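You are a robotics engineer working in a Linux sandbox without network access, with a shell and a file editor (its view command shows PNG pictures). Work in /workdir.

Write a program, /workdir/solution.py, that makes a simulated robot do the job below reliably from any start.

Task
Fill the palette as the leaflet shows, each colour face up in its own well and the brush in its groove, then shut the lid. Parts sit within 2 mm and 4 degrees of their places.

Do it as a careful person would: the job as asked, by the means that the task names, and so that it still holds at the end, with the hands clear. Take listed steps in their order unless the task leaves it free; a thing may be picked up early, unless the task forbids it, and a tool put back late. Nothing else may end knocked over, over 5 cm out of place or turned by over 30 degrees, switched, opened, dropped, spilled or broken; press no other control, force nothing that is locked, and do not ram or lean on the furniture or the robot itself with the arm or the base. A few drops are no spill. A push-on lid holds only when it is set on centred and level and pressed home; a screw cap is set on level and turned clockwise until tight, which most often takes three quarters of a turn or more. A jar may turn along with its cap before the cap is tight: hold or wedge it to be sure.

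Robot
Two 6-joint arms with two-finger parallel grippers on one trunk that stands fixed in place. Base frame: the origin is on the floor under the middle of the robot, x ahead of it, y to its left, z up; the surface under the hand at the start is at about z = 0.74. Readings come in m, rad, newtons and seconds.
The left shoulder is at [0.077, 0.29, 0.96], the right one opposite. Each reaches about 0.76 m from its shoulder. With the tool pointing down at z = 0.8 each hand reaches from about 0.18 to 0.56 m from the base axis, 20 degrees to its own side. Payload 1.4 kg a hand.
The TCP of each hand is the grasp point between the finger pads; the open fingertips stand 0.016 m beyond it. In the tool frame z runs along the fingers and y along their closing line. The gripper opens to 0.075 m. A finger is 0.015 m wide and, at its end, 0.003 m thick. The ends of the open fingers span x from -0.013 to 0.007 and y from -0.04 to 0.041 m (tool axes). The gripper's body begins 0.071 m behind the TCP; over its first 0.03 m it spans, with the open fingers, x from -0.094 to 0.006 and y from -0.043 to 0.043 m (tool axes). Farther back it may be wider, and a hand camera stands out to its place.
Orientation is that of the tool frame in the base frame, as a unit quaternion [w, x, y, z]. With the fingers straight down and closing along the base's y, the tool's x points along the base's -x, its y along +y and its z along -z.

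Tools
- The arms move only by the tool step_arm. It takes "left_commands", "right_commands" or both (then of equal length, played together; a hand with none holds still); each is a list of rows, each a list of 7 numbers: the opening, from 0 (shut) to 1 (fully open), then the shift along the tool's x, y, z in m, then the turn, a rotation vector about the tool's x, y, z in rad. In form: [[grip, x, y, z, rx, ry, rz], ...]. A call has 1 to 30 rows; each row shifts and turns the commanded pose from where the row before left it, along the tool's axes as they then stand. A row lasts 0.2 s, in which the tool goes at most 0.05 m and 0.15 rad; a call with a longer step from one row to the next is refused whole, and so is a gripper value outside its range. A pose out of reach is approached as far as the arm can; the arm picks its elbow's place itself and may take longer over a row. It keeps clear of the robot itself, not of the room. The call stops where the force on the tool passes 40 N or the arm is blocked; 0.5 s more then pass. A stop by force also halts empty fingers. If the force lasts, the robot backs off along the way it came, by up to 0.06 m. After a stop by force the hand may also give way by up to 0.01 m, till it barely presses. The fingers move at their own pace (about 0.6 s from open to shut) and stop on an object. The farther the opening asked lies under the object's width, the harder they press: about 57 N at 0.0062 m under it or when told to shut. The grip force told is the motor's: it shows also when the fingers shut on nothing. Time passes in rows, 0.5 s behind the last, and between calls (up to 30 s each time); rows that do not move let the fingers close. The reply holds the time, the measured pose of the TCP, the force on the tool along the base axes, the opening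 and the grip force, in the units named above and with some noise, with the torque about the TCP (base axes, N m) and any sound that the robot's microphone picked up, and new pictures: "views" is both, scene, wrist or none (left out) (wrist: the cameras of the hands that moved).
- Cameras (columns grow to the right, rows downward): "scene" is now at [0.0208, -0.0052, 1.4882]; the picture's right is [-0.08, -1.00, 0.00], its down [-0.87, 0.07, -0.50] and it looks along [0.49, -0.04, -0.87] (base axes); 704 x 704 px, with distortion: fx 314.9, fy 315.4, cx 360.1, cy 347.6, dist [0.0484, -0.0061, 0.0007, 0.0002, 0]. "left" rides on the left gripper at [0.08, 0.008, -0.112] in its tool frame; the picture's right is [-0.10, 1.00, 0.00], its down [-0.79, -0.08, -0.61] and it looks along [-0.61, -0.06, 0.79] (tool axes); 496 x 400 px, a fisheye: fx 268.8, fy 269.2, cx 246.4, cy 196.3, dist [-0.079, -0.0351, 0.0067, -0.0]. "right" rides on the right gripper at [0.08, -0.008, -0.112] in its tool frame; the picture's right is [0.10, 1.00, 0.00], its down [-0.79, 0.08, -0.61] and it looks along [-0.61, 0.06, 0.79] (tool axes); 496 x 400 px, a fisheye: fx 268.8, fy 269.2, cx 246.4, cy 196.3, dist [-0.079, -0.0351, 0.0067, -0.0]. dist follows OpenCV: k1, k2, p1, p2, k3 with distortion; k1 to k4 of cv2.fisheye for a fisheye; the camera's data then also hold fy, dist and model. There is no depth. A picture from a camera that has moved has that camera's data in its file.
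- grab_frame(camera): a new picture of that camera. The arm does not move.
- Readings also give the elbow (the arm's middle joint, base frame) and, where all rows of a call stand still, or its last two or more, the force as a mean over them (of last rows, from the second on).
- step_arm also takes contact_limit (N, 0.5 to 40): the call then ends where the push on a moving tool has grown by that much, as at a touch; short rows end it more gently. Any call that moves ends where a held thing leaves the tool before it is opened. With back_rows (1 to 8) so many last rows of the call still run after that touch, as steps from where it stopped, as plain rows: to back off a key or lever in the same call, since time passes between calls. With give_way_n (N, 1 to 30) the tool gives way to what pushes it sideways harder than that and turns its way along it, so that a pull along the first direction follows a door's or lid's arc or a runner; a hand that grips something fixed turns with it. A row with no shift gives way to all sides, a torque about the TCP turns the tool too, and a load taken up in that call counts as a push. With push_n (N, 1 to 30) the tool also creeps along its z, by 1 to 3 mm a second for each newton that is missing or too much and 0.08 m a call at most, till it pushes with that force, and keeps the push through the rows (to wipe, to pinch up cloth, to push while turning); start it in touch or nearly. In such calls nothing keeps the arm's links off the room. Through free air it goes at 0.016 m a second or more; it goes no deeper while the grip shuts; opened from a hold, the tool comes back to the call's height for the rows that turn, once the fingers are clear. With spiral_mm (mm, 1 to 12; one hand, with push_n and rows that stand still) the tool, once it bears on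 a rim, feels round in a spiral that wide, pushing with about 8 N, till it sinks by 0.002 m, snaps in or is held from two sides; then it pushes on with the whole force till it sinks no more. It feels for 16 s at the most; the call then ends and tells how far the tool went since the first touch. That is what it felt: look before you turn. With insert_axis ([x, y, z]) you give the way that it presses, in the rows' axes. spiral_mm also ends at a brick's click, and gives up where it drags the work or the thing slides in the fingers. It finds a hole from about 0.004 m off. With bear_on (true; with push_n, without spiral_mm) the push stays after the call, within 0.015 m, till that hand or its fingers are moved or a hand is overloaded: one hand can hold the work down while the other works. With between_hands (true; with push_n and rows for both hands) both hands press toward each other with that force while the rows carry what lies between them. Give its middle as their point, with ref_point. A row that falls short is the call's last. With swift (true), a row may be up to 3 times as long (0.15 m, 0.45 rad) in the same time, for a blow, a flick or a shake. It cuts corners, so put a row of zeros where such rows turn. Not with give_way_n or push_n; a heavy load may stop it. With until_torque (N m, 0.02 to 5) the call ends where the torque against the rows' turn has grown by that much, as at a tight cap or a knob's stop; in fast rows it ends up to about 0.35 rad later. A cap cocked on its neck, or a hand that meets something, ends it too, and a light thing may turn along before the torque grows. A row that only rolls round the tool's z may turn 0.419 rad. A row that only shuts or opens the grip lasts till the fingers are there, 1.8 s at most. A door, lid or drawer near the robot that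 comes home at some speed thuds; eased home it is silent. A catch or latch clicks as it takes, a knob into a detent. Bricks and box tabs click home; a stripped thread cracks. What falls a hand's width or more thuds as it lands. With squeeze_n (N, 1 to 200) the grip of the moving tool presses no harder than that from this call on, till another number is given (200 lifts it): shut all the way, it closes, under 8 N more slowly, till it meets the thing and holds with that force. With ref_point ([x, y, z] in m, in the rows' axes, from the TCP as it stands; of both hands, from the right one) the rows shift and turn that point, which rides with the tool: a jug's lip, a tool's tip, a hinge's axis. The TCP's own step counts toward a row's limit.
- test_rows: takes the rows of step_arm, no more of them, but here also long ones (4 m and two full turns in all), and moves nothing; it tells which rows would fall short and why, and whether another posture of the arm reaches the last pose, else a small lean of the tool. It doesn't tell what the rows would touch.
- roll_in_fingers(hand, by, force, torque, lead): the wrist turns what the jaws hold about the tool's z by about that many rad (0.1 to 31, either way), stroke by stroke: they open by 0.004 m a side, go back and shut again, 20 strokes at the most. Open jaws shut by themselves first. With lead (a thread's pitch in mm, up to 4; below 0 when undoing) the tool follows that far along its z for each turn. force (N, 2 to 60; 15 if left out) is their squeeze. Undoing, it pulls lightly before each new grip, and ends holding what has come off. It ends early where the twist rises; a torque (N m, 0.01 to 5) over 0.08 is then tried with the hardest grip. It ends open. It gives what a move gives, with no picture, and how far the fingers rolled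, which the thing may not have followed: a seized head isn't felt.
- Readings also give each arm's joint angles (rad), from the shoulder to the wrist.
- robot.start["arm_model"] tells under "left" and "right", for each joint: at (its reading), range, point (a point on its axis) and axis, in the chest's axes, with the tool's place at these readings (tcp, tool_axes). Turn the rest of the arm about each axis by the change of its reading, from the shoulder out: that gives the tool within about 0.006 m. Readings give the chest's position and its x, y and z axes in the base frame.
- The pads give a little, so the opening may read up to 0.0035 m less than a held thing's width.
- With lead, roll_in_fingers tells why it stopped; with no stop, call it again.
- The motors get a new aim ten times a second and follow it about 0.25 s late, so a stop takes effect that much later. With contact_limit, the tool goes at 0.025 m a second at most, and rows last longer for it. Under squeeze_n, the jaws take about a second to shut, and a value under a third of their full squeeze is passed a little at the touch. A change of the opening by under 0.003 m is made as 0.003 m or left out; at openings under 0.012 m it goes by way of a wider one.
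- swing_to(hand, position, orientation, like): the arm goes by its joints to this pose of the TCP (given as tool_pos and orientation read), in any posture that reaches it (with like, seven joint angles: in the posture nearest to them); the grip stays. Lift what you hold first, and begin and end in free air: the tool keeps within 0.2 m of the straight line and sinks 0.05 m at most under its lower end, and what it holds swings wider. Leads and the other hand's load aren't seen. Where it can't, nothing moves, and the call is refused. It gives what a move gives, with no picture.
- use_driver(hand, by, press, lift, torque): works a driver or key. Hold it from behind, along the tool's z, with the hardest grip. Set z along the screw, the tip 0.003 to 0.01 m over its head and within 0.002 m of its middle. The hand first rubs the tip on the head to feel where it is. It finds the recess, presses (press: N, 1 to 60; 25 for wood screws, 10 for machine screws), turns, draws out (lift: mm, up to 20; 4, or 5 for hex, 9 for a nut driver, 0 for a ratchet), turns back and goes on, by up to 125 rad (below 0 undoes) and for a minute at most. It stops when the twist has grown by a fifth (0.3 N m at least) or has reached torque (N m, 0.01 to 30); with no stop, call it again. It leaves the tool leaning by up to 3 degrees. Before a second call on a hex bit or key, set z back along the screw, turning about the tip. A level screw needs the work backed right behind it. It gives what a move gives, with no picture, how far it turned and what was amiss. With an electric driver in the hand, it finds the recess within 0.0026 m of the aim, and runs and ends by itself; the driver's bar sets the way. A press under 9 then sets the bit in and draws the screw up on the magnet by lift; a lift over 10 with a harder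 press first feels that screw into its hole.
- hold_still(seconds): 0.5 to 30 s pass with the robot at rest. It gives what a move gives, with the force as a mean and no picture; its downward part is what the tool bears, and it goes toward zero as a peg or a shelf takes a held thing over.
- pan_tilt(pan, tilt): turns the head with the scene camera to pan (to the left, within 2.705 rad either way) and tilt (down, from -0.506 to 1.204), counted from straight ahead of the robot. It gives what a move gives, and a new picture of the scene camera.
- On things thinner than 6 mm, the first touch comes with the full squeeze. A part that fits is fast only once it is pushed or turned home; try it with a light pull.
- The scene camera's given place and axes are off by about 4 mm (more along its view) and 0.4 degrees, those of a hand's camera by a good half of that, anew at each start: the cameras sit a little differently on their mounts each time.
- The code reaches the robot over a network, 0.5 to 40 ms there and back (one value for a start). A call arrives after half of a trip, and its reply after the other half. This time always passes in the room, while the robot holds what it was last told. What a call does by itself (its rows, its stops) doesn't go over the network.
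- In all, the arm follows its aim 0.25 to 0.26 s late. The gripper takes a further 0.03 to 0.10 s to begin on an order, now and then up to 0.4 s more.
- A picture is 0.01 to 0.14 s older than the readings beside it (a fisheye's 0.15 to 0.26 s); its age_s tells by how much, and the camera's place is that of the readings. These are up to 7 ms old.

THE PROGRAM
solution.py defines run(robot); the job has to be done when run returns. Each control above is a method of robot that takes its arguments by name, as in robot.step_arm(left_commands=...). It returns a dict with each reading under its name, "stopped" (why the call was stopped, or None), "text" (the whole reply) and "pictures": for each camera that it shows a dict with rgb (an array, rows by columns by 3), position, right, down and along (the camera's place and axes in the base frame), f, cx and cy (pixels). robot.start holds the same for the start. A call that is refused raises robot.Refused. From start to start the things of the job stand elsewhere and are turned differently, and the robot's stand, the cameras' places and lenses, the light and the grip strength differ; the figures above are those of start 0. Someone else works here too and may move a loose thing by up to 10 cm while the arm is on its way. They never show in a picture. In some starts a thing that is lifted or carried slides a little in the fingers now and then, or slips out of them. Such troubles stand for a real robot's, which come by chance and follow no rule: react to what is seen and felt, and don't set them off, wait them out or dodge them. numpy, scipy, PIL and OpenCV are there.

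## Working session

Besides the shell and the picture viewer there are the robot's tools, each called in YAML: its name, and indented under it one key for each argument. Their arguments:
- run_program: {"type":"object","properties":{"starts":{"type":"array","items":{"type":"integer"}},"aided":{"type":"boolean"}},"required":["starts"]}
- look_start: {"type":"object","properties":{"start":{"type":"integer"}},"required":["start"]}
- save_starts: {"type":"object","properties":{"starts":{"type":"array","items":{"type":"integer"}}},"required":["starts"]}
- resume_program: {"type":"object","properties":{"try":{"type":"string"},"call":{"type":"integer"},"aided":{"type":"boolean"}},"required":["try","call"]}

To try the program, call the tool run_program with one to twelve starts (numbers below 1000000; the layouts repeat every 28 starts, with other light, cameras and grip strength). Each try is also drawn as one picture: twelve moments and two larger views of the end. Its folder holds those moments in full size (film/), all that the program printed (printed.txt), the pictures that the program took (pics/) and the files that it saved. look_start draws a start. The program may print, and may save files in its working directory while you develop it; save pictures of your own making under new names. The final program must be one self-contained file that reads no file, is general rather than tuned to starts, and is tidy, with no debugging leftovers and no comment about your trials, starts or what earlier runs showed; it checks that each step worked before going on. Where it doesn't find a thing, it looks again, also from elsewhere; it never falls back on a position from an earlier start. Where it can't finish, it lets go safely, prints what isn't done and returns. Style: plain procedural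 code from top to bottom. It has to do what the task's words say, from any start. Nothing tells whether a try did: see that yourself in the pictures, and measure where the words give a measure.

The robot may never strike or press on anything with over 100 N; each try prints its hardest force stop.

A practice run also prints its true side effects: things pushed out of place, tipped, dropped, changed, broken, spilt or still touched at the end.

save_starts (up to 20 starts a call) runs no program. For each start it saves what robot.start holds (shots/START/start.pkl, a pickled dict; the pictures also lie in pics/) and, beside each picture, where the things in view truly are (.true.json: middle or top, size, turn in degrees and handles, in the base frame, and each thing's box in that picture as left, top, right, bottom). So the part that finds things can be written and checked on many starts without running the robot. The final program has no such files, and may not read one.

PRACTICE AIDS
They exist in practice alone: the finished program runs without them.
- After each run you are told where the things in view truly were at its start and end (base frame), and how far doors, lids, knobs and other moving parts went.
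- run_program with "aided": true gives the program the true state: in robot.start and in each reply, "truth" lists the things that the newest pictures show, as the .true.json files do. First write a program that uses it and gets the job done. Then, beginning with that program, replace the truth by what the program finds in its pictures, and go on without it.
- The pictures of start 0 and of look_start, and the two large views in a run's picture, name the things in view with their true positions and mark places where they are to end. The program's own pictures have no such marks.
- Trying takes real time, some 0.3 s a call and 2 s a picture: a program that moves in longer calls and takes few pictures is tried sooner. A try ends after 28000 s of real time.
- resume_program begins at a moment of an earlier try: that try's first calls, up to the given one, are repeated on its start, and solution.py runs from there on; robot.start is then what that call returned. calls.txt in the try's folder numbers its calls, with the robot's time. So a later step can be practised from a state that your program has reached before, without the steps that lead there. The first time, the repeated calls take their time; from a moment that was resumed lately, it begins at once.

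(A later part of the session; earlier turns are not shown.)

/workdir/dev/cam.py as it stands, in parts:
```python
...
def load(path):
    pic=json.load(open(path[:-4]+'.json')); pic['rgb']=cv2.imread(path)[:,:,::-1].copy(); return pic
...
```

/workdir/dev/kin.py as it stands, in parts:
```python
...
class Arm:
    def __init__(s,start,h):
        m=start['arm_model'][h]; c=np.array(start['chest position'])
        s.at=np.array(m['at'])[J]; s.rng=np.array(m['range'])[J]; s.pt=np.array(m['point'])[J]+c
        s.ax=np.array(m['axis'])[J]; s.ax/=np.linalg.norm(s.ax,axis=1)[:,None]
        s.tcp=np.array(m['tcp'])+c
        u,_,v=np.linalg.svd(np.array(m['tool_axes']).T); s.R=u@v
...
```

```bash
cd /workdir; mkdir -p src; cat > src/a_head.py <<'E'
"""Fill the make-up palette as its leaflet shows, then shut the lid.

The head camera finds the things roughly. Each grasp and each insertion is then
steered by the hand's own camera, by fitting the known outlines of the parts and
of the wells to its picture, because the arm's readings are too far off for it.
"""
from types import SimpleNamespace

import cv2
import numpy as np
from scipy.spatial.transform import Rotation

# ---------------------------------------------------------------- the things

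TABLE_Z = 0.74
CASE_HALF = np.array([0.116, 0.060])
CASE_HEIGHT = 0.011
HINGE_Y = 0.063
LID_LENGTH = 0.126
LID_THICKNESS = 0.008
LID_OPEN = np.radians(108)

# Half lengths of a part, of its coloured face and of its well. A part's frame
# lies in the middle of its face; that of the brush lies on its axis.
ROUND = SimpleNamespace(half=(0.016, 0.016), face=(0.0153, 0.0153), well=(0.0164, 0.0164),
                        height=0.0075, seated=0.0035, lying=0.0115, bite=0.0035)
OBLONG = SimpleNamespace(half=(0.024, 0.015), face=(0.0233, 0.0143), well=(0.0245, 0.0155),
                         height=0.0075, seated=0.0035, lying=0.0115, bite=0.0035)
BRUSH = SimpleNamespace(half=(0.070, 0.005), face=(0.047, 0.005), well=(0.0714, 0.006),
                        height=0.005, seated=0.0, lying=0.016, bite=0.003)

# What the leaflet shows. Places are in the case's frame: on its top face, with x
# toward the oblong wells and y toward the hinge. Colours are relative to the table's.
LEAFLET = {
    "purple": (2, ROUND, (0.029, 0.036), (0.67, 0.38, 0.85)),
    "red": (2, ROUND, (-0.011, 0.036), (1.01, 0.26, 0.31)),
    "orange": (2, ROUND, (-0.051, 0.036), (1.18, 0.76, 0.55)),
    "pink": (2, ROUND, (-0.091, 0.036), (1.19, 0.77, 0.89)),
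    "brown": (3, ROUND, (0.029, -0.004), (0.64, 0.40, 0.26)),
    "blue": (3, ROUND, (-0.011, -0.004), (0.32, 0.46, 0.94)),
    "teal": (3, ROUND, (-0.051, -0.004), (0.24, 0.78, 0.84)),
    "green": (3, ROUND, (-0.091, -0.004), (0.68, 0.90, 0.53)),
    "yellow": (4, OBLONG, (0.083, -0.004), (1.25, 1.03, 0.53)),
    "cream": (4, OBLONG, (0.083, 0.036), (1.30, 1.22, 1.12)),
    "brush": (5, BRUSH, (0.0, -0.041), (1.19, 0.77, 0.89)),
}
CASE_COLOUR = (1.10, 1.02, 1.08)
WELL_COLOUR = (0.25, 0.24, 0.25)

# ---------------------------------------------------------------- the hand

FULL_OPENING = 0.075
TIP_FRONT, TIP_BACK, TIP_END = 0.007, -0.0036, 0.0142
TIP = np.array([0.002, 0.0, TIP_END])
POINTING_DOWN = np.diag([-1.0, 1.0, -1.0])
UP = np.array([0.0, 0.0, 1.0])


# ---------------------------------------------------------------- geometry

def turn(vector):
    return cv2.Rodrigues(np.asarray(vector, float))[0]


def frame(position=(0, 0, 0), axes=None):
    pose = np.eye(4)
    pose[:3, 3] = position
    if axes is not None:
        pose[:3, :3] = axes
    return pose


def flat_frame(x, y, z, yaw=0.0):
    return frame((x, y, z), turn(UP * yaw))


def inverse(pose):
    return frame(-pose[:3, :3].T @ pose[:3, 3], pose[:3, :3].T)


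def carry(pose, points):
    return np.asarray(points) @ pose[:3, :3].T + pose[:3, 3]


def yaw_of(pose):
    return np.arctan2(pose[1, 0], pose[0, 0])


def tilt_of(pose):
    return np.arccos(np.clip(pose[2, 2], -1, 1))


def wrap(angle, period=2 * np.pi):
    return (angle + period / 2) % period - period / 2


def unit(vectors):
    return vectors / (np.linalg.norm(vectors, axis=-1, keepdims=True) + 1e-12)


def box_points(xs, ys, zs):
    return np.array(np.meshgrid(xs, ys, zs), float).reshape(3, -1).T


def outline(shape, half, spacing=0.003):
    """Points on a circle or rectangle round the origin, and their outward normals."""
    if shape is ROUND:
        angles = np.linspace(0, 2 * np.pi, int(2 * np.pi * half[0] / spacing), endpoint=False)
        normals = np.c_[np.cos(angles), np.sin(angles), 0 * angles]
        return normals * half[0], normals
    points, normals = [], []
    for axis in (0, 1):
        reach = half[1 - axis] - 0.002
        for sign in (-1, 1):
            for along in np.linspace(-reach, reach, int(2 * reach / spacing) + 2):
                points.append(np.eye(3)[axis] * sign * half[axis] + np.eye(3)[1 - axis] * along)
                normals.append(np.eye(3)[axis] * sign)
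    return np.array(points), np.array(normals)


def covers(shape, half, x, y):
    if shape is ROUND:
        return np.hypot(x, y) <= half[0]
    return (abs(x) <= half[0]) & (abs(y) <= half[1])


def seat_of(part):
    """Where the part belongs, in the case's frame."""
    return flat_frame(*part.well, part.shape.seated)


E
cat > src/b_see.py <<'E'
# ---------------------------------------------------------------- cameras

def given_camera(picture):
    axes = np.array([picture["right"], picture["down"], picture["along"]], float).T
    u, _, v = np.linalg.svd(axes)
    return frame(picture["position"], u @ v)


def project(view, points):
    """The pixels at which the view shows these points of the base frame."""
    lens = view.picture
    k = lens["dist"]
    x, y, z = carry(inverse(view.camera), points).T
    if lens.get("model") == "fisheye":
        radius = np.hypot(x, y) + 1e-12
        angle = np.minimum(np.arctan2(radius, z), 1.3)
        scale = angle * np.polyval([k[3], k[2], k[1], k[0], 1], angle ** 2) / radius
        u, v = x * scale, y * scale
    else:
        x, y = x / np.maximum(z, 0.05), y / np.maximum(z, 0.05)
        r2 = np.minimum(x * x + y * y, 4.0)
        scale = np.polyval([k[4], k[1], k[0], 1], r2)
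        u = x * scale + 2 * k[2] * x * y + k[3] * (r2 + 2 * x * x)
        v = y * scale + 2 * k[3] * x * y + k[2] * (r2 + 2 * y * y)
    return np.c_[lens["f"] * u + lens["cx"], lens.get("fy", lens["f"]) * v + lens["cy"]]


def sample(image, pixels):
    pixels = pixels.astype(np.float32)
    return cv2.remap(image, pixels[..., 0], pixels[..., 1], cv2.INTER_LINEAR)


def top_view(view, middle, half, pitch):
    """The picture laid onto the level plane through middle: columns along x, rows along y."""
    xs = middle[0] + np.arange(-half[0], half[0], pitch)
    ys = middle[1] + np.arange(-half[1], half[1], pitch)
    pixels = project(view, box_points(xs, ys, [middle[2]])).reshape(len(ys), len(xs), 2)
    return sample(view.rgb, pixels), (sample(view.free, pixels) > 0.99).astype(np.float32), xs, ys


def table_white(view):
    """The table's colour in this view, taken as the middling hue of its bright part."""
    top, seen, _, _ = top_view(view, (0.42, 0.0, TABLE_Z), (0.24, 0.5), 0.005)
    colours = top[seen > 0]
    level = colours.mean(1)
    plain = np.ptp(colours, axis=1) < 0.35 * level
    bright = plain & (level >= np.percentile(level[plain], 45))
    unclipped = bright & (colours.max(1) < 250)
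    use = unclipped if unclipped.sum() > 0.1 * bright.sum() else bright
    return np.median(colours[use] / level[use, None], 0) * np.median(level[bright])


def head_view(picture):
    rgb = picture["rgb"].astype(np.float32)
    view = SimpleNamespace(picture=picture, camera=given_camera(picture), rgb=rgb,
                           free=np.ones(rgb.shape[:2], np.float32), near=False)
    view.rgb = rgb / table_white(view).astype(np.float32)
    return view


def blank_out(free, view, points, margin):
    """Mark what a convex body with these corners hides."""
    hull = cv2.convexHull(np.round(project(view, points) * 8).astype(np.int32))
    cv2.fillConvexPoly(free, hull, 0, shift=3)
    cv2.polylines(free, [hull], True, 0, 2 * margin, shift=3)


def finger_thickness(back):
    return np.interp(back, [0, 0.02, 0.034, 0.08], [0.0022, 0.006, 0.0105, 0.028])


def finger_rear(back):
    return np.interp(back, [0, 0.02, 0.07, 0.08], [TIP_BACK, -0.0205, -0.075, -0.075])


def finger_points(opening, side, backs):
    """Corners of a finger's sections, so far back from its end, in the tool frame."""
    return np.vstack([box_points([TIP_FRONT, finger_rear(back)],
                                 side * (opening / 2 + np.array([0, finger_thickness(back)])),
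                                 [TIP_END - back]) for back in backs])


def hand_view(hand, picture, opening):
    """A hand camera's picture, placed by its calibrated mount, with the gripper masked."""
    tool = given_camera(picture) @ inverse(hand.given_mount)
    rgb = picture["rgb"].astype(np.float32) / hand.white
    view = SimpleNamespace(picture=picture, camera=tool @ hand.mount, tool=tool, rgb=rgb,
                           opening=opening, near=True)
    rows, columns = np.indices(rgb.shape[:2])
    in_lens = np.hypot(columns - picture["cx"], rows - picture["cy"]) < 0.86 * picture["f"]
    view.free = in_lens.astype(np.float32)
    for side in (-1, 1):
        for backs in ((0, 0.02), (0.02, 0.034), (0.034, 0.055, 0.08)):
            blank_out(view.free, view, carry(tool, finger_points(opening, side, backs)), 1)
    body = box_points([-0.094, 0.008], np.linspace(-0.07, 0.07, 5), [-0.064, -0.13])
    blank_out(view.free, view, carry(tool, body), 2)
    return view


def body_points(shape):
    rim = outline(shape, shape.half)[0] if shape is ROUND else box_points(
        [-shape.half[0], shape.half[0]], [-shape.half[1], shape.half[1]], [0])
    top = shape.height if shape is BRUSH else 0.0
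    return np.vstack([rim + UP * top, rim - UP * shape.height])


# ---------------------------------------------------------------- finding things roughly

def hue_and_saturation(rgb):
    rgb = np.asarray(rgb, np.float32)
    a = rgb[..., 0] - (rgb[..., 1] + rgb[..., 2]) / 2
    b = 0.866 * (rgb[..., 1] - rgb[..., 2])
    return np.degrees(np.arctan2(b, a)), np.hypot(a, b) / (rgb.mean(-1) + 0.02)


def likeness(view, rgb, part):
    """From 0 to 1, how much each pixel looks like the part's colour."""
    hue, saturation = hue_and_saturation(rgb)
    own_hue, own_saturation = hue_and_saturation(part.colour)
    level = rgb.mean(-1) / np.mean(part.colour)
    if part.name == "cream":
        warm = (rgb[..., 0] - rgb[..., 2]) / (rgb.mean(-1) + 0.02)
        return (np.interp(level, [0.55, 0.9], [0, 1]) * np.interp(saturation, [0.3, 0.4], [1, 0])
                * np.interp(warm, [-0.03, 0.08], [0.6, 1]))
    fits = np.interp(abs(wrap(hue - own_hue, 360)), [10, 19], [1, 0])
    fits *= np.interp(saturation / own_saturation, [0.35, 0.6, 1.9, 2.5], [0, 1, 1, 0])
    if view.near:
        return fits * np.interp(level, [0.12, 0.25], [0, 1])
    return fits * np.interp(level, [0.5, 0.7, 1.35, 1.7], [0.15 * (level.max() > 0), 1, 1, 0])


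def stencil_grid(radius, pitch, yaw):
    steps = np.arange(-int(radius / pitch) - 1, int(radius / pitch) + 2) * pitch
    x, y = np.meshgrid(steps, steps)
    return x * np.cos(yaw) + y * np.sin(yaw), y * np.cos(yaw) - x * np.sin(yaw)


def slide(image, stencil):
    return cv2.filter2D(image.astype(np.float32), -1, stencil.astype(np.float32),
                        borderType=cv2.BORDER_CONSTANT)


def spot_part(view, part, middle, half, yaws, skip=None):
    """Best match of the part's shape and colour near middle, as (score, pose)."""
    shape = part.shape
    pitch = 0.0015 if view.near else 0.002
    border = shape.half[0] + 0.01
    top, seen, xs, ys = top_view(view, middle, np.add(half, border), pitch)
    like = likeness(view, top, part) * seen
    allowed = (abs(xs - middle[0]) <= half[0]) & (abs(ys - middle[1]) <= half[1])[:, None]
    if skip is not None:
        allowed &= ~skip(*np.meshgrid(xs, ys))
    best = (0.0, None)
    for yaw in ([0.0] if shape is ROUND else yaws):
        x, y = stencil_grid(np.hypot(*shape.face) + 0.012, pitch, yaw)
        inside = covers(shape, np.subtract(shape.face, 0.001), x, y)
        around = covers(shape, np.add(shape.face, 0.008), x, y)
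        around &= ~covers(shape, np.add(shape.face, 0.002), x, y)
        score = slide(like, inside) / np.maximum(slide(seen, inside), 0.6 * inside.sum())
        score -= slide(like, around) / np.maximum(slide(seen, around), 0.3 * around.sum())
        score = cv2.GaussianBlur(score, (0, 0), 0.7) * allowed
        row, column = np.unravel_index(score.argmax(), score.shape)
        if score[row, column] > best[0]:
            best = (score[row, column], flat_frame(xs[column], ys[row], middle[2], yaw))
    return best


def spot_case(view, parts, middle, half, yaws, free=None):
    """Best correlation with a drawing of the case as it should be now, as (score, pose)."""
    pitch = 0.003
    masked = SimpleNamespace(**{**vars(view), "free": view.free if free is None else free})
    top, seen, xs, ys = top_view(masked, middle, np.add(half, 0.13), pitch)
    top = cv2.split(top * seen[..., None])
    squares = sum(channel ** 2 for channel in top)
    allowed = (abs(xs - middle[0]) <= half[0]) & (abs(ys - middle[1]) <= half[1])[:, None]
    best = (0.0, None)
    for yaw in yaws:
        x, y = stencil_grid(np.hypot(*CASE_HALF), pitch, yaw)
        area = covers(OBLONG, CASE_HALF, x, y)
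        drawing = np.ones(x.shape + (3,)) * CASE_COLOUR
        for part in parts:
            dx, dy = x - part.well[0], y - part.well[1]
            drawing[covers(part.shape, part.shape.well, dx, dy)] = WELL_COLOUR
            if part.placed:
                drawing[covers(part.shape, part.shape.face, dx, dy)] = part.colour
        drawing = cv2.split(cv2.GaussianBlur(drawing, (0, 0), 0.7) * area[..., None])
        count = np.maximum(slide(seen, area), 1)
        shared = 0
        spread_top = slide(squares, area)
        spread_drawing = slide(seen, sum(channel ** 2 for channel in drawing))
        for real, drawn in zip(top, drawing):
            sum_real, sum_drawn = slide(real, area), slide(seen, drawn)
            shared = shared + slide(real, drawn) - sum_real * sum_drawn / count
            spread_top -= sum_real ** 2 / count
            spread_drawing -= sum_drawn ** 2 / count
        score = shared / np.sqrt(np.maximum(spread_top, 1) * np.maximum(spread_drawing, 1))
        score *= allowed * np.minimum(count / (0.45 * area.sum()), 1)
        row, column = np.unravel_index(score.argmax(), score.shape)
        if score[row, column] > best[0]:
            best = (score[row, column], flat_frame(xs[column], ys[row], middle[2], yaw))
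    return best


# ---------------------------------------------------------------- fitting outlines

def edge_set(points, normals, signal, free, weight=1.0, signed=True):
    """Outline points at which the colour, weighed by signal, falls along the normals."""
    return SimpleNamespace(points=points, normals=normals, signal=np.float32(signal), free=free,
                           weight=weight, signed=signed)


def find_edges(view, pose, edges, reach):
    """Look across each outline point for the steepest step.

    Gives the points that the view shows, with the step's pixel, direction and weight.
    """
    points = carry(pose, edges.points)
    normals = edges.normals @ pose[:3, :3].T
    at = project(view, points)
    facing = np.where(abs(edges.normals[:, 2:]) < 1e-6, pose[:3, 2], points - view.camera[:3, 3])
    tangent = unit(project(view, points + 1e-4 * unit(np.cross(facing, normals))) - at)
    across = np.c_[tangent[:, 1], -tangent[:, 0]]
    across *= np.sign(((project(view, points + 1e-4 * normals) - at) * across).sum(1))[:, None]
    steps = np.arange(-reach - 1, reach + 1.01, 0.25)
    line = at[:, None] + steps[:, None] * across[:, None]
    profile = sum(sample(view.rgb, line + side * tangent[:, None]) for side in (-0.7, 0, 0.7)) / 3
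    fall = (profile[:, :-6] - profile[:, 6:]) @ edges.signal
    fall = fall if edges.signed else abs(fall)
    open_line = sample(edges.free, line)[:, 3:-3] > 0.5
    fall = fall * open_line
    steps = steps[3:-3]
    index = np.arange(len(at))
    peak = np.clip(fall.argmax(1), 1, len(steps) - 2)
    before, top, after = (fall[index, peak + shift] for shift in (-1, 0, 1))
    fine = np.clip(0.5 * (before - after) / np.minimum(before - 2 * top + after, -1e-9), -1, 1)
    found = at + (steps[peak] + 0.25 * fine)[:, None] * across
    shown = open_line[:, abs(steps) <= 1].all(1)
    if not shown.any():
        return edges.points[shown], found[shown], across[shown], top[shown]
    strong = np.clip(top / max(np.percentile(top[shown], 75), 0.03) * 2 - 0.4, 0, 1)
    strong *= (top >= before) & (top >= after)
    return edges.points[shown], found[shown], across[shown], (strong * edges.weight)[shown]


def fit_pose(view, pose, edge_sets, reaches, slack=(0.02, 0.02, 0.02, 0.1, 0.1, 0.3)):
    """Move pose until its outlines lie on the picture's edges, as (pose, share that do).

    edge_sets(pose) lists the outlines. slack is the doubt of the first pose: shifts
    along and turns about its own axes.
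    """
    first, stiffness, share = pose, 1 / np.square(slack), 0.0
    for reach in reaches:
        found = [find_edges(view, pose, edges, reach) for edges in edge_sets(pose)]
        points, pixels, across, strength = (np.concatenate(column) for column in zip(*found))
        if np.count_nonzero(strength) < 8:
            return pose, 0.0
        for scale in np.array([0.5, 0.3, 0.2, 0.2]) * reach:
            at = project(view, carry(pose, points))
            miss = ((pixels - at) * across).sum(1)
            slope = np.array([((project(view, carry(pose, points + 1e-5 * axis)) - at) * across).sum(1)
                              for axis in np.eye(3)]).T / 1e-5
            slope = np.c_[slope, np.cross(points, slope)]
            weight = strength / (1 + (miss / scale) ** 2) ** 2 / (0.5 * reach) ** 2 / 0.3
            moved = inverse(first) @ pose
            moved = np.r_[moved[:3, 3], Rotation.from_matrix(moved[:3, :3]).as_rotvec()]
            step = np.linalg.solve(slope.T @ (slope * weight[:, None]) + np.diag(stiffness),
                                   slope.T @ (miss * weight) - stiffness * moved)
            pose = pose @ frame(step[:3], turn(step[3:]))
        share = np.mean((abs(miss) < 0.8) & (strength > 0))
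    return pose, share


def colour_signal(part):
    """Weights of red, green and blue that tell the part's face from all greys."""
    if part.name == "cream":
        return np.array([0.8, 0.3, -0.7])
    return unit(np.array(part.colour) - np.mean(part.colour))


def part_edges(view, part, pose, free, weight=1.0):
    """The part's outlines in its own frame."""
    shape = part.shape
    if shape is not BRUSH:
        return [edge_set(*outline(shape, shape.face, 0.0015), colour_signal(part), free, weight)]
    eye = carry(inverse(pose), view.camera[:3, 3])
    toward = unit(eye * [0, 1, 1])
    beside = np.cross([1, 0, 0], toward)
    radius, reach = shape.face[1], shape.face[0]
    along = np.outer(np.arange(-reach + 0.004, reach - 0.003, 0.002), [1, 0, 0])
    sets = [edge_set(along + side * radius * beside, np.tile(side * beside, (len(along), 1)),
                     colour_signal(part), free, weight) for side in (-1, 1)]
    arc = radius * np.array([np.cos(a) * toward + np.sin(a) * beside for a in np.linspace(-0.5, 0.5, 5)])
    for end in (-1, 1):
        sets.append(edge_set(arc + [end * reach, 0, 0], np.tile([end, 0.0, 0.0], (len(arc), 1)),
                             (0.1, -0.7, 0.9), free, weight))
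    return sets


def fit_part(view, part, pose, reaches, slack=(0.02, 0.02, 0.02, 0.05, 0.05, 0.3)):
    slack = np.array(slack)
    if part.shape is ROUND:
        slack[5] = 1e-4
    if part.shape is BRUSH:
        slack[3] = 1e-4
    return fit_pose(view, pose, lambda now: part_edges(view, part, now, view.free), reaches, slack)


def fit_case(view, parts, pose, reaches, free=None):
    """Fit the empty wells, the case's rim and, less trusted, the parts that are in."""
    free = view.free if free is None else free

    def edge_sets(now):
        beside_parts, sets = free.copy(), []
        for part in parts:
            if part.placed:
                seat = seat_of(part)
                blank_out(beside_parts, view, carry(now @ seat, body_points(part.shape)), 1)
                for edges in part_edges(view, part, now @ seat, free, 0.1):
                    edges.points = carry(seat, edges.points)
                    sets.append(edges)
        for part in parts:
            if not part.placed:
                points, normals = outline(part.shape, part.shape.well)
                sets.append(edge_set(points + [*part.well, 0], normals, (-0.4, -0.3, -0.3), beside_parts))
        rim = outline(OBLONG, CASE_HALF, 0.005)
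        return sets + [edge_set(*rim, (0.7, -0.1, 0.2), beside_parts, 0.4)]

    return fit_pose(view, pose, edge_sets, reaches)


def finger_edges(opening, free):
    """The outlines of the fingers' ends as their camera sees them, in the tool frame."""
    points, normals = [], []
    for side in (-1, 1):
        for back in np.arange(0.002, 0.034, 0.001):
            outer = np.polyval([253.6, -10.04, 0.288, 0.0022], back)
            points.append([TIP_FRONT, side * (opening / 2 + outer), TIP_END - back])
            normals.append([0, side, 0.2])
            if back < 0.02:
                points.append([np.polyval([8.9, -1, TIP_BACK], back), side * opening / 2, TIP_END - back])
                normals.append([0, -side, 0.01])
        for outer in (0.0008, 0.0011, 0.0014):
            points.append([TIP_FRONT, side * (opening / 2 + outer), TIP_END])
            normals.append([0, 0, 1])
    return [edge_set(np.array(points), np.array(normals), (-0.4, -0.3, -0.3), free)]


def fit_mount(hand, view):
    """Where the camera truly sits on the gripper, as (mount, share of the outline that fits)."""
    dark = SimpleNamespace(**{**vars(view), "rgb": np.log(view.rgb + 0.25)})
    edges = finger_edges(view.opening, np.ones_like(view.free))
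    tool, share = fit_pose(dark, view.tool, lambda now: edges, (9, 7, 5, 3, 2, 1.5, 1.5),
                           (0.01, 0.01, 0.01, 0.001, 0.001, 0.001))
    return inverse(tool) @ view.camera, share


E
cat > dev/t1.py <<'E'
import pickle,json,time,sys
exec(open('src/a_head.py').read()+open('src/b_see.py').read())
np.set_printoptions(suppress=True,linewidth=200)
def parts_(): return [SimpleNamespace(name=n,step=v[0],shape=v[1],well=v[2],colour=v[3],placed=False) for n,v in LEAFLET.items()]
names=['pink','orange','red','purple','green','teal','blue','brown','cream','yellow','brush']
if __name__=='__main__':
  for s in range(28):
    d=pickle.load(open(f'shots/{s}/start.pkl','rb')); t0=time.time()
    t=json.load(open(f'shots/{s}/pics/000_scene.true.json'))['things']; c=t[0]; T=dict(zip(names,[x for x in t if x['name'].endswith((' pan','d brush'))]))
    v=head_view(d['pictures']['scene']); P=parts_()
    sc,pose=spot_case(v,P,(.45,0,.751),(.25,.4),np.radians(np.arange(0,360,5)))
    pose,sh=fit_case(v,P,pose,(3,2,1.5))
    print(s,'case %.2f %.2f'%(sc,sh),((pose[:3,3]-[*c['centre'][:2],.751])*1000).round(),np.degrees(wrap(yaw_of(pose)-np.radians(c['yaw']))).round(1),end=' ')
    for p in P:
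        sc,q=spot_part(v,p,(.45,0,TABLE_Z+p.shape.lying),(.22,.55),np.radians(np.arange(0,180,7.5)))
        e=np.linalg.norm(q[:2,3]-T[p.name]['centre'][:2])*1000
        print('%s %.2f%s'%(p.name[:3],sc,'' if e<15 else '!'),end=' ')
    print('%.1fs'%(time.time()-t0))
E
python3 dev/t1.py
```

```text
0 case 0.81 0.93 [-2. -4.  3.] -1.0 pur 0.71 red 0.08! ora 0.30 pin 0.92 bro 0.35 blu 0.40 tea 0.33 gre 0.02 yel 0.93 cre 0.84 bru 0.58! 7.3s
1 case 0.81 0.87 [ 5.  5. -2.] 0.2 pur 0.87 red 0.11! ora 0.94 pin 0.94 bro 0.10! Traceback (most recent call last):
  File "/workdir/dev/t1.py", line 16, in <module>
    e=np.linalg.norm(q[:2,3]-T[p.name]['centre'][:2])*1000
                     ~^^^^^^
TypeError: 'NoneType' object is not subscriptable
```

```bash
cd /workdir && ls -la . src dev runs && cat src/a_head.py
```

```text
.:
total 44
drwxr-xr-x  9 agent agent 4096 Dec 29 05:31 .
drwxr-xr-x 22 root  root  4096 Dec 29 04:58 ..
drwxr-xr-x  2 agent agent 4096 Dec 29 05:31 dev
drwxr-xr-x  2 agent agent 4096 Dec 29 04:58 pics
drwxr-xr-x  6 agent agent 4096 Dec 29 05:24 runs
drwxr-xr-x 30 agent agent 4096 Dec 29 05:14 shots
-rw-r--r--  1 agent agent 2453 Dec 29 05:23 solution.py
drwxr-xr-x  2 agent agent 4096 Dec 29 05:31 src
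drwxr-xr-x  3 agent agent 4096 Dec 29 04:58 start0
drwxr-xr-x  2 agent agent 4096 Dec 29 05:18 view

dev:
total 76
drwxr-xr-x 2 agent agent 4096 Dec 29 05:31 .
drwxr-xr-x 9 agent agent 4096 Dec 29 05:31 ..
-rw-r--r-- 1 agent agent 1860 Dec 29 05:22 a2.py
-rw-r--r-- 1 agent agent  795 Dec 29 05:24 a3.py
-rw-r--r-- 1 agent agent  804 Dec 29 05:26 a4.py
-rw-r--r-- 1 agent agent  910 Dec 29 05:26 a5.py
-rw-r--r-- 1 agent agent 3315 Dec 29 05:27 a6.py
-rw-r--r-- 1 agent agent 1739 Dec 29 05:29 a7.py
-rw-r--r-- 1 agent agent 1979 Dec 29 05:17 base.py
-rw-r--r-- 1 agent agent 2009 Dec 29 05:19 cam.py
-rw-r--r-- 1 agent agent 1773 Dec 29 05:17 e1.py
-rw-r--r-- 1 agent agent  983 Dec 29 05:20 e2.py
-rw-r--r-- 1 agent agent  474 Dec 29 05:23 e3.py
-rw-r--r-- 1 agent agent 1203 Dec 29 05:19 fit0.py
-rw-r--r-- 1 agent agent 1865 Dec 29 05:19 g1.py
-rw-r--r-- 1 agent agent 1222 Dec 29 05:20 kin.py
-rw-r--r-- 1 agent agent  521 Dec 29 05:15 mont.py
-rw-r--r-- 1 agent agent 2390 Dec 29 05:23 reach.py
-rw-r--r-- 1 agent agent 1255 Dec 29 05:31 t1.py

runs:
total 24
drwxr-xr-x 6 agent agent 4096 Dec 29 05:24 .
drwxr-xr-x 9 agent agent 4096 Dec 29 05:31 ..
drwxr-xr-x 3 agent agent 4096 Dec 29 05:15 003_start1
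drwxr-xr-x 4 agent agent 4096 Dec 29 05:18 004_start1
drwxr-xr-x 4 agent agent 4096 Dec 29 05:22 005_start1
drwxr-xr-x 4 agent agent 4096 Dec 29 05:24 006_start1

src:
total 36
drwxr-xr-x 2 agent agent  4096 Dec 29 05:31 .
drwxr-xr-x 9 agent agent  4096 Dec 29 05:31 ..
-rw-r--r-- 1 agent agent  4550 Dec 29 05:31 a_head.py
-rw-r--r-- 1 agent agent 17210 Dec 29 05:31 b_see.py
"""Fill the make-up palette as its leaflet shows, then shut the lid.

The head camera finds the things roughly. Each grasp and each insertion is then
steered by the hand's own camera, by fitting the known outlines of the parts and
of the wells to its picture, because the arm's readings are too far off for it.
"""
from types import SimpleNamespace

import cv2
import numpy as np
from scipy.spatial.transform import Rotation

# ---------------------------------------------------------------- the things

TABLE_Z = 0.74
CASE_HALF = np.array([0.116, 0.060])
CASE_HEIGHT = 0.011
HINGE_Y = 0.063
LID_LENGTH = 0.126
LID_THICKNESS = 0.008
LID_OPEN = np.radians(108)

# Half lengths of a part, of its coloured face and of its well. A part's frame
# lies in the middle of its face; that of the brush lies on its axis.
ROUND = SimpleNamespace(half=(0.016, 0.016), face=(0.0153, 0.0153), well=(0.0164, 0.0164),
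                        height=0.0075, seated=0.0035, lying=0.0115, bite=0.0035)
OBLONG = SimpleNamespace(half=(0.024, 0.015), face=(0.0233, 0.0143), well=(0.0245, 0.0155),
                         height=0.0075, seated=0.0035, lying=0.0115, bite=0.0035)
BRUSH = SimpleNamespace(half=(0.070, 0.005), face=(0.047, 0.005), well=(0.0714, 0.006),
                        height=0.005, seated=0.0, lying=0.016, bite=0.003)

# What the leaflet shows. Places are in the case's frame: on its top face, with x
# toward the oblong wells and y toward the hinge. Colours are relative to the table's.
LEAFLET = {
    "purple": (2, ROUND, (0.029, 0.036), (0.67, 0.38, 0.85)),
    "red": (2, ROUND, (-0.011, 0.036), (1.01, 0.26, 0.31)),
    "orange": (2, ROUND, (-0.051, 0.036), (1.18, 0.76, 0.55)),
    "pink": (2, ROUND, (-0.091, 0.036), (1.19, 0.77, 0.89)),
    "brown": (3, ROUND, (0.029, -0.004), (0.64, 0.40, 0.26)),
    "blue": (3, ROUND, (-0.011, -0.004), (0.32, 0.46, 0.94)),
    "teal": (3, ROUND, (-0.051, -0.004), (0.24, 0.78, 0.84)),
    "green": (3, ROUND, (-0.091, -0.004), (0.68, 0.90, 0.53)),
    "yellow": (4, OBLONG, (0.083, -0.004), (1.25, 1.03, 0.53)),
    "cream": (4, OBLONG, (0.083, 0.036), (1.30, 1.22, 1.12)),
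    "brush": (5, BRUSH, (0.0, -0.041), (1.19, 0.77, 0.89)),
}
CASE_COLOUR = (1.10, 1.02, 1.08)
WELL_COLOUR = (0.25, 0.24, 0.25)

# ---------------------------------------------------------------- the hand

FULL_OPENING = 0.075
TIP_FRONT, TIP_BACK, TIP_END = 0.007, -0.0036, 0.0142
TIP = np.array([0.002, 0.0, TIP_END])
POINTING_DOWN = np.diag([-1.0, 1.0, -1.0])
UP = np.array([0.0, 0.0, 1.0])


# ---------------------------------------------------------------- geometry

def turn(vector):
    return cv2.Rodrigues(np.asarray(vector, float))[0]


def frame(position=(0, 0, 0), axes=None):
    pose = np.eye(4)
    pose[:3, 3] = position
    if axes is not None:
        pose[:3, :3] = axes
    return pose


def flat_frame(x, y, z, yaw=0.0):
    return frame((x, y, z), turn(UP * yaw))


def inverse(pose):
    return frame(-pose[:3, :3].T @ pose[:3, 3], pose[:3, :3].T)


def carry(pose, points):
    return np.asarray(points) @ pose[:3, :3].T + pose[:3, 3]


def yaw_of(pose):
    return np.arctan2(pose[1, 0], pose[0, 0])


def tilt_of(pose):
    return np.arccos(np.clip(pose[2, 2], -1, 1))


def wrap(angle, period=2 * np.pi):
    return (angle + period / 2) % period - period / 2


def unit(vectors):
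    return vectors / (np.linalg.norm(vectors, axis=-1, keepdims=True) + 1e-12)


def box_points(xs, ys, zs):
    return np.array(np.meshgrid(xs, ys, zs), float).reshape(3, -1).T


def outline(shape, half, spacing=0.003):
    """Points on a circle or rectangle round the origin, and their outward normals."""
    if shape is ROUND:
        angles = np.linspace(0, 2 * np.pi, int(2 * np.pi * half[0] / spacing), endpoint=False)
        normals = np.c_[np.cos(angles), np.sin(angles), 0 * angles]
        return normals * half[0], normals
    points, normals = [], []
    for axis in (0, 1):
        reach = half[1 - axis] - 0.002
        for sign in (-1, 1):
            for along in np.linspace(-reach, reach, int(2 * reach / spacing) + 2):
                points.append(np.eye(3)[axis] * sign * half[axis] + np.eye(3)[1 - axis] * along)
                normals.append(np.eye(3)[axis] * sign)
    return np.array(points), np.array(normals)


def covers(shape, half, x, y):
    if shape is ROUND:
        return np.hypot(x, y) <= half[0]
    return (abs(x) <= half[0]) & (abs(y) <= half[1])


def seat_of(part):
    """Where the part belongs, in the case's frame."""
    return flat_frame(*part.well, part.shape.seated)
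```

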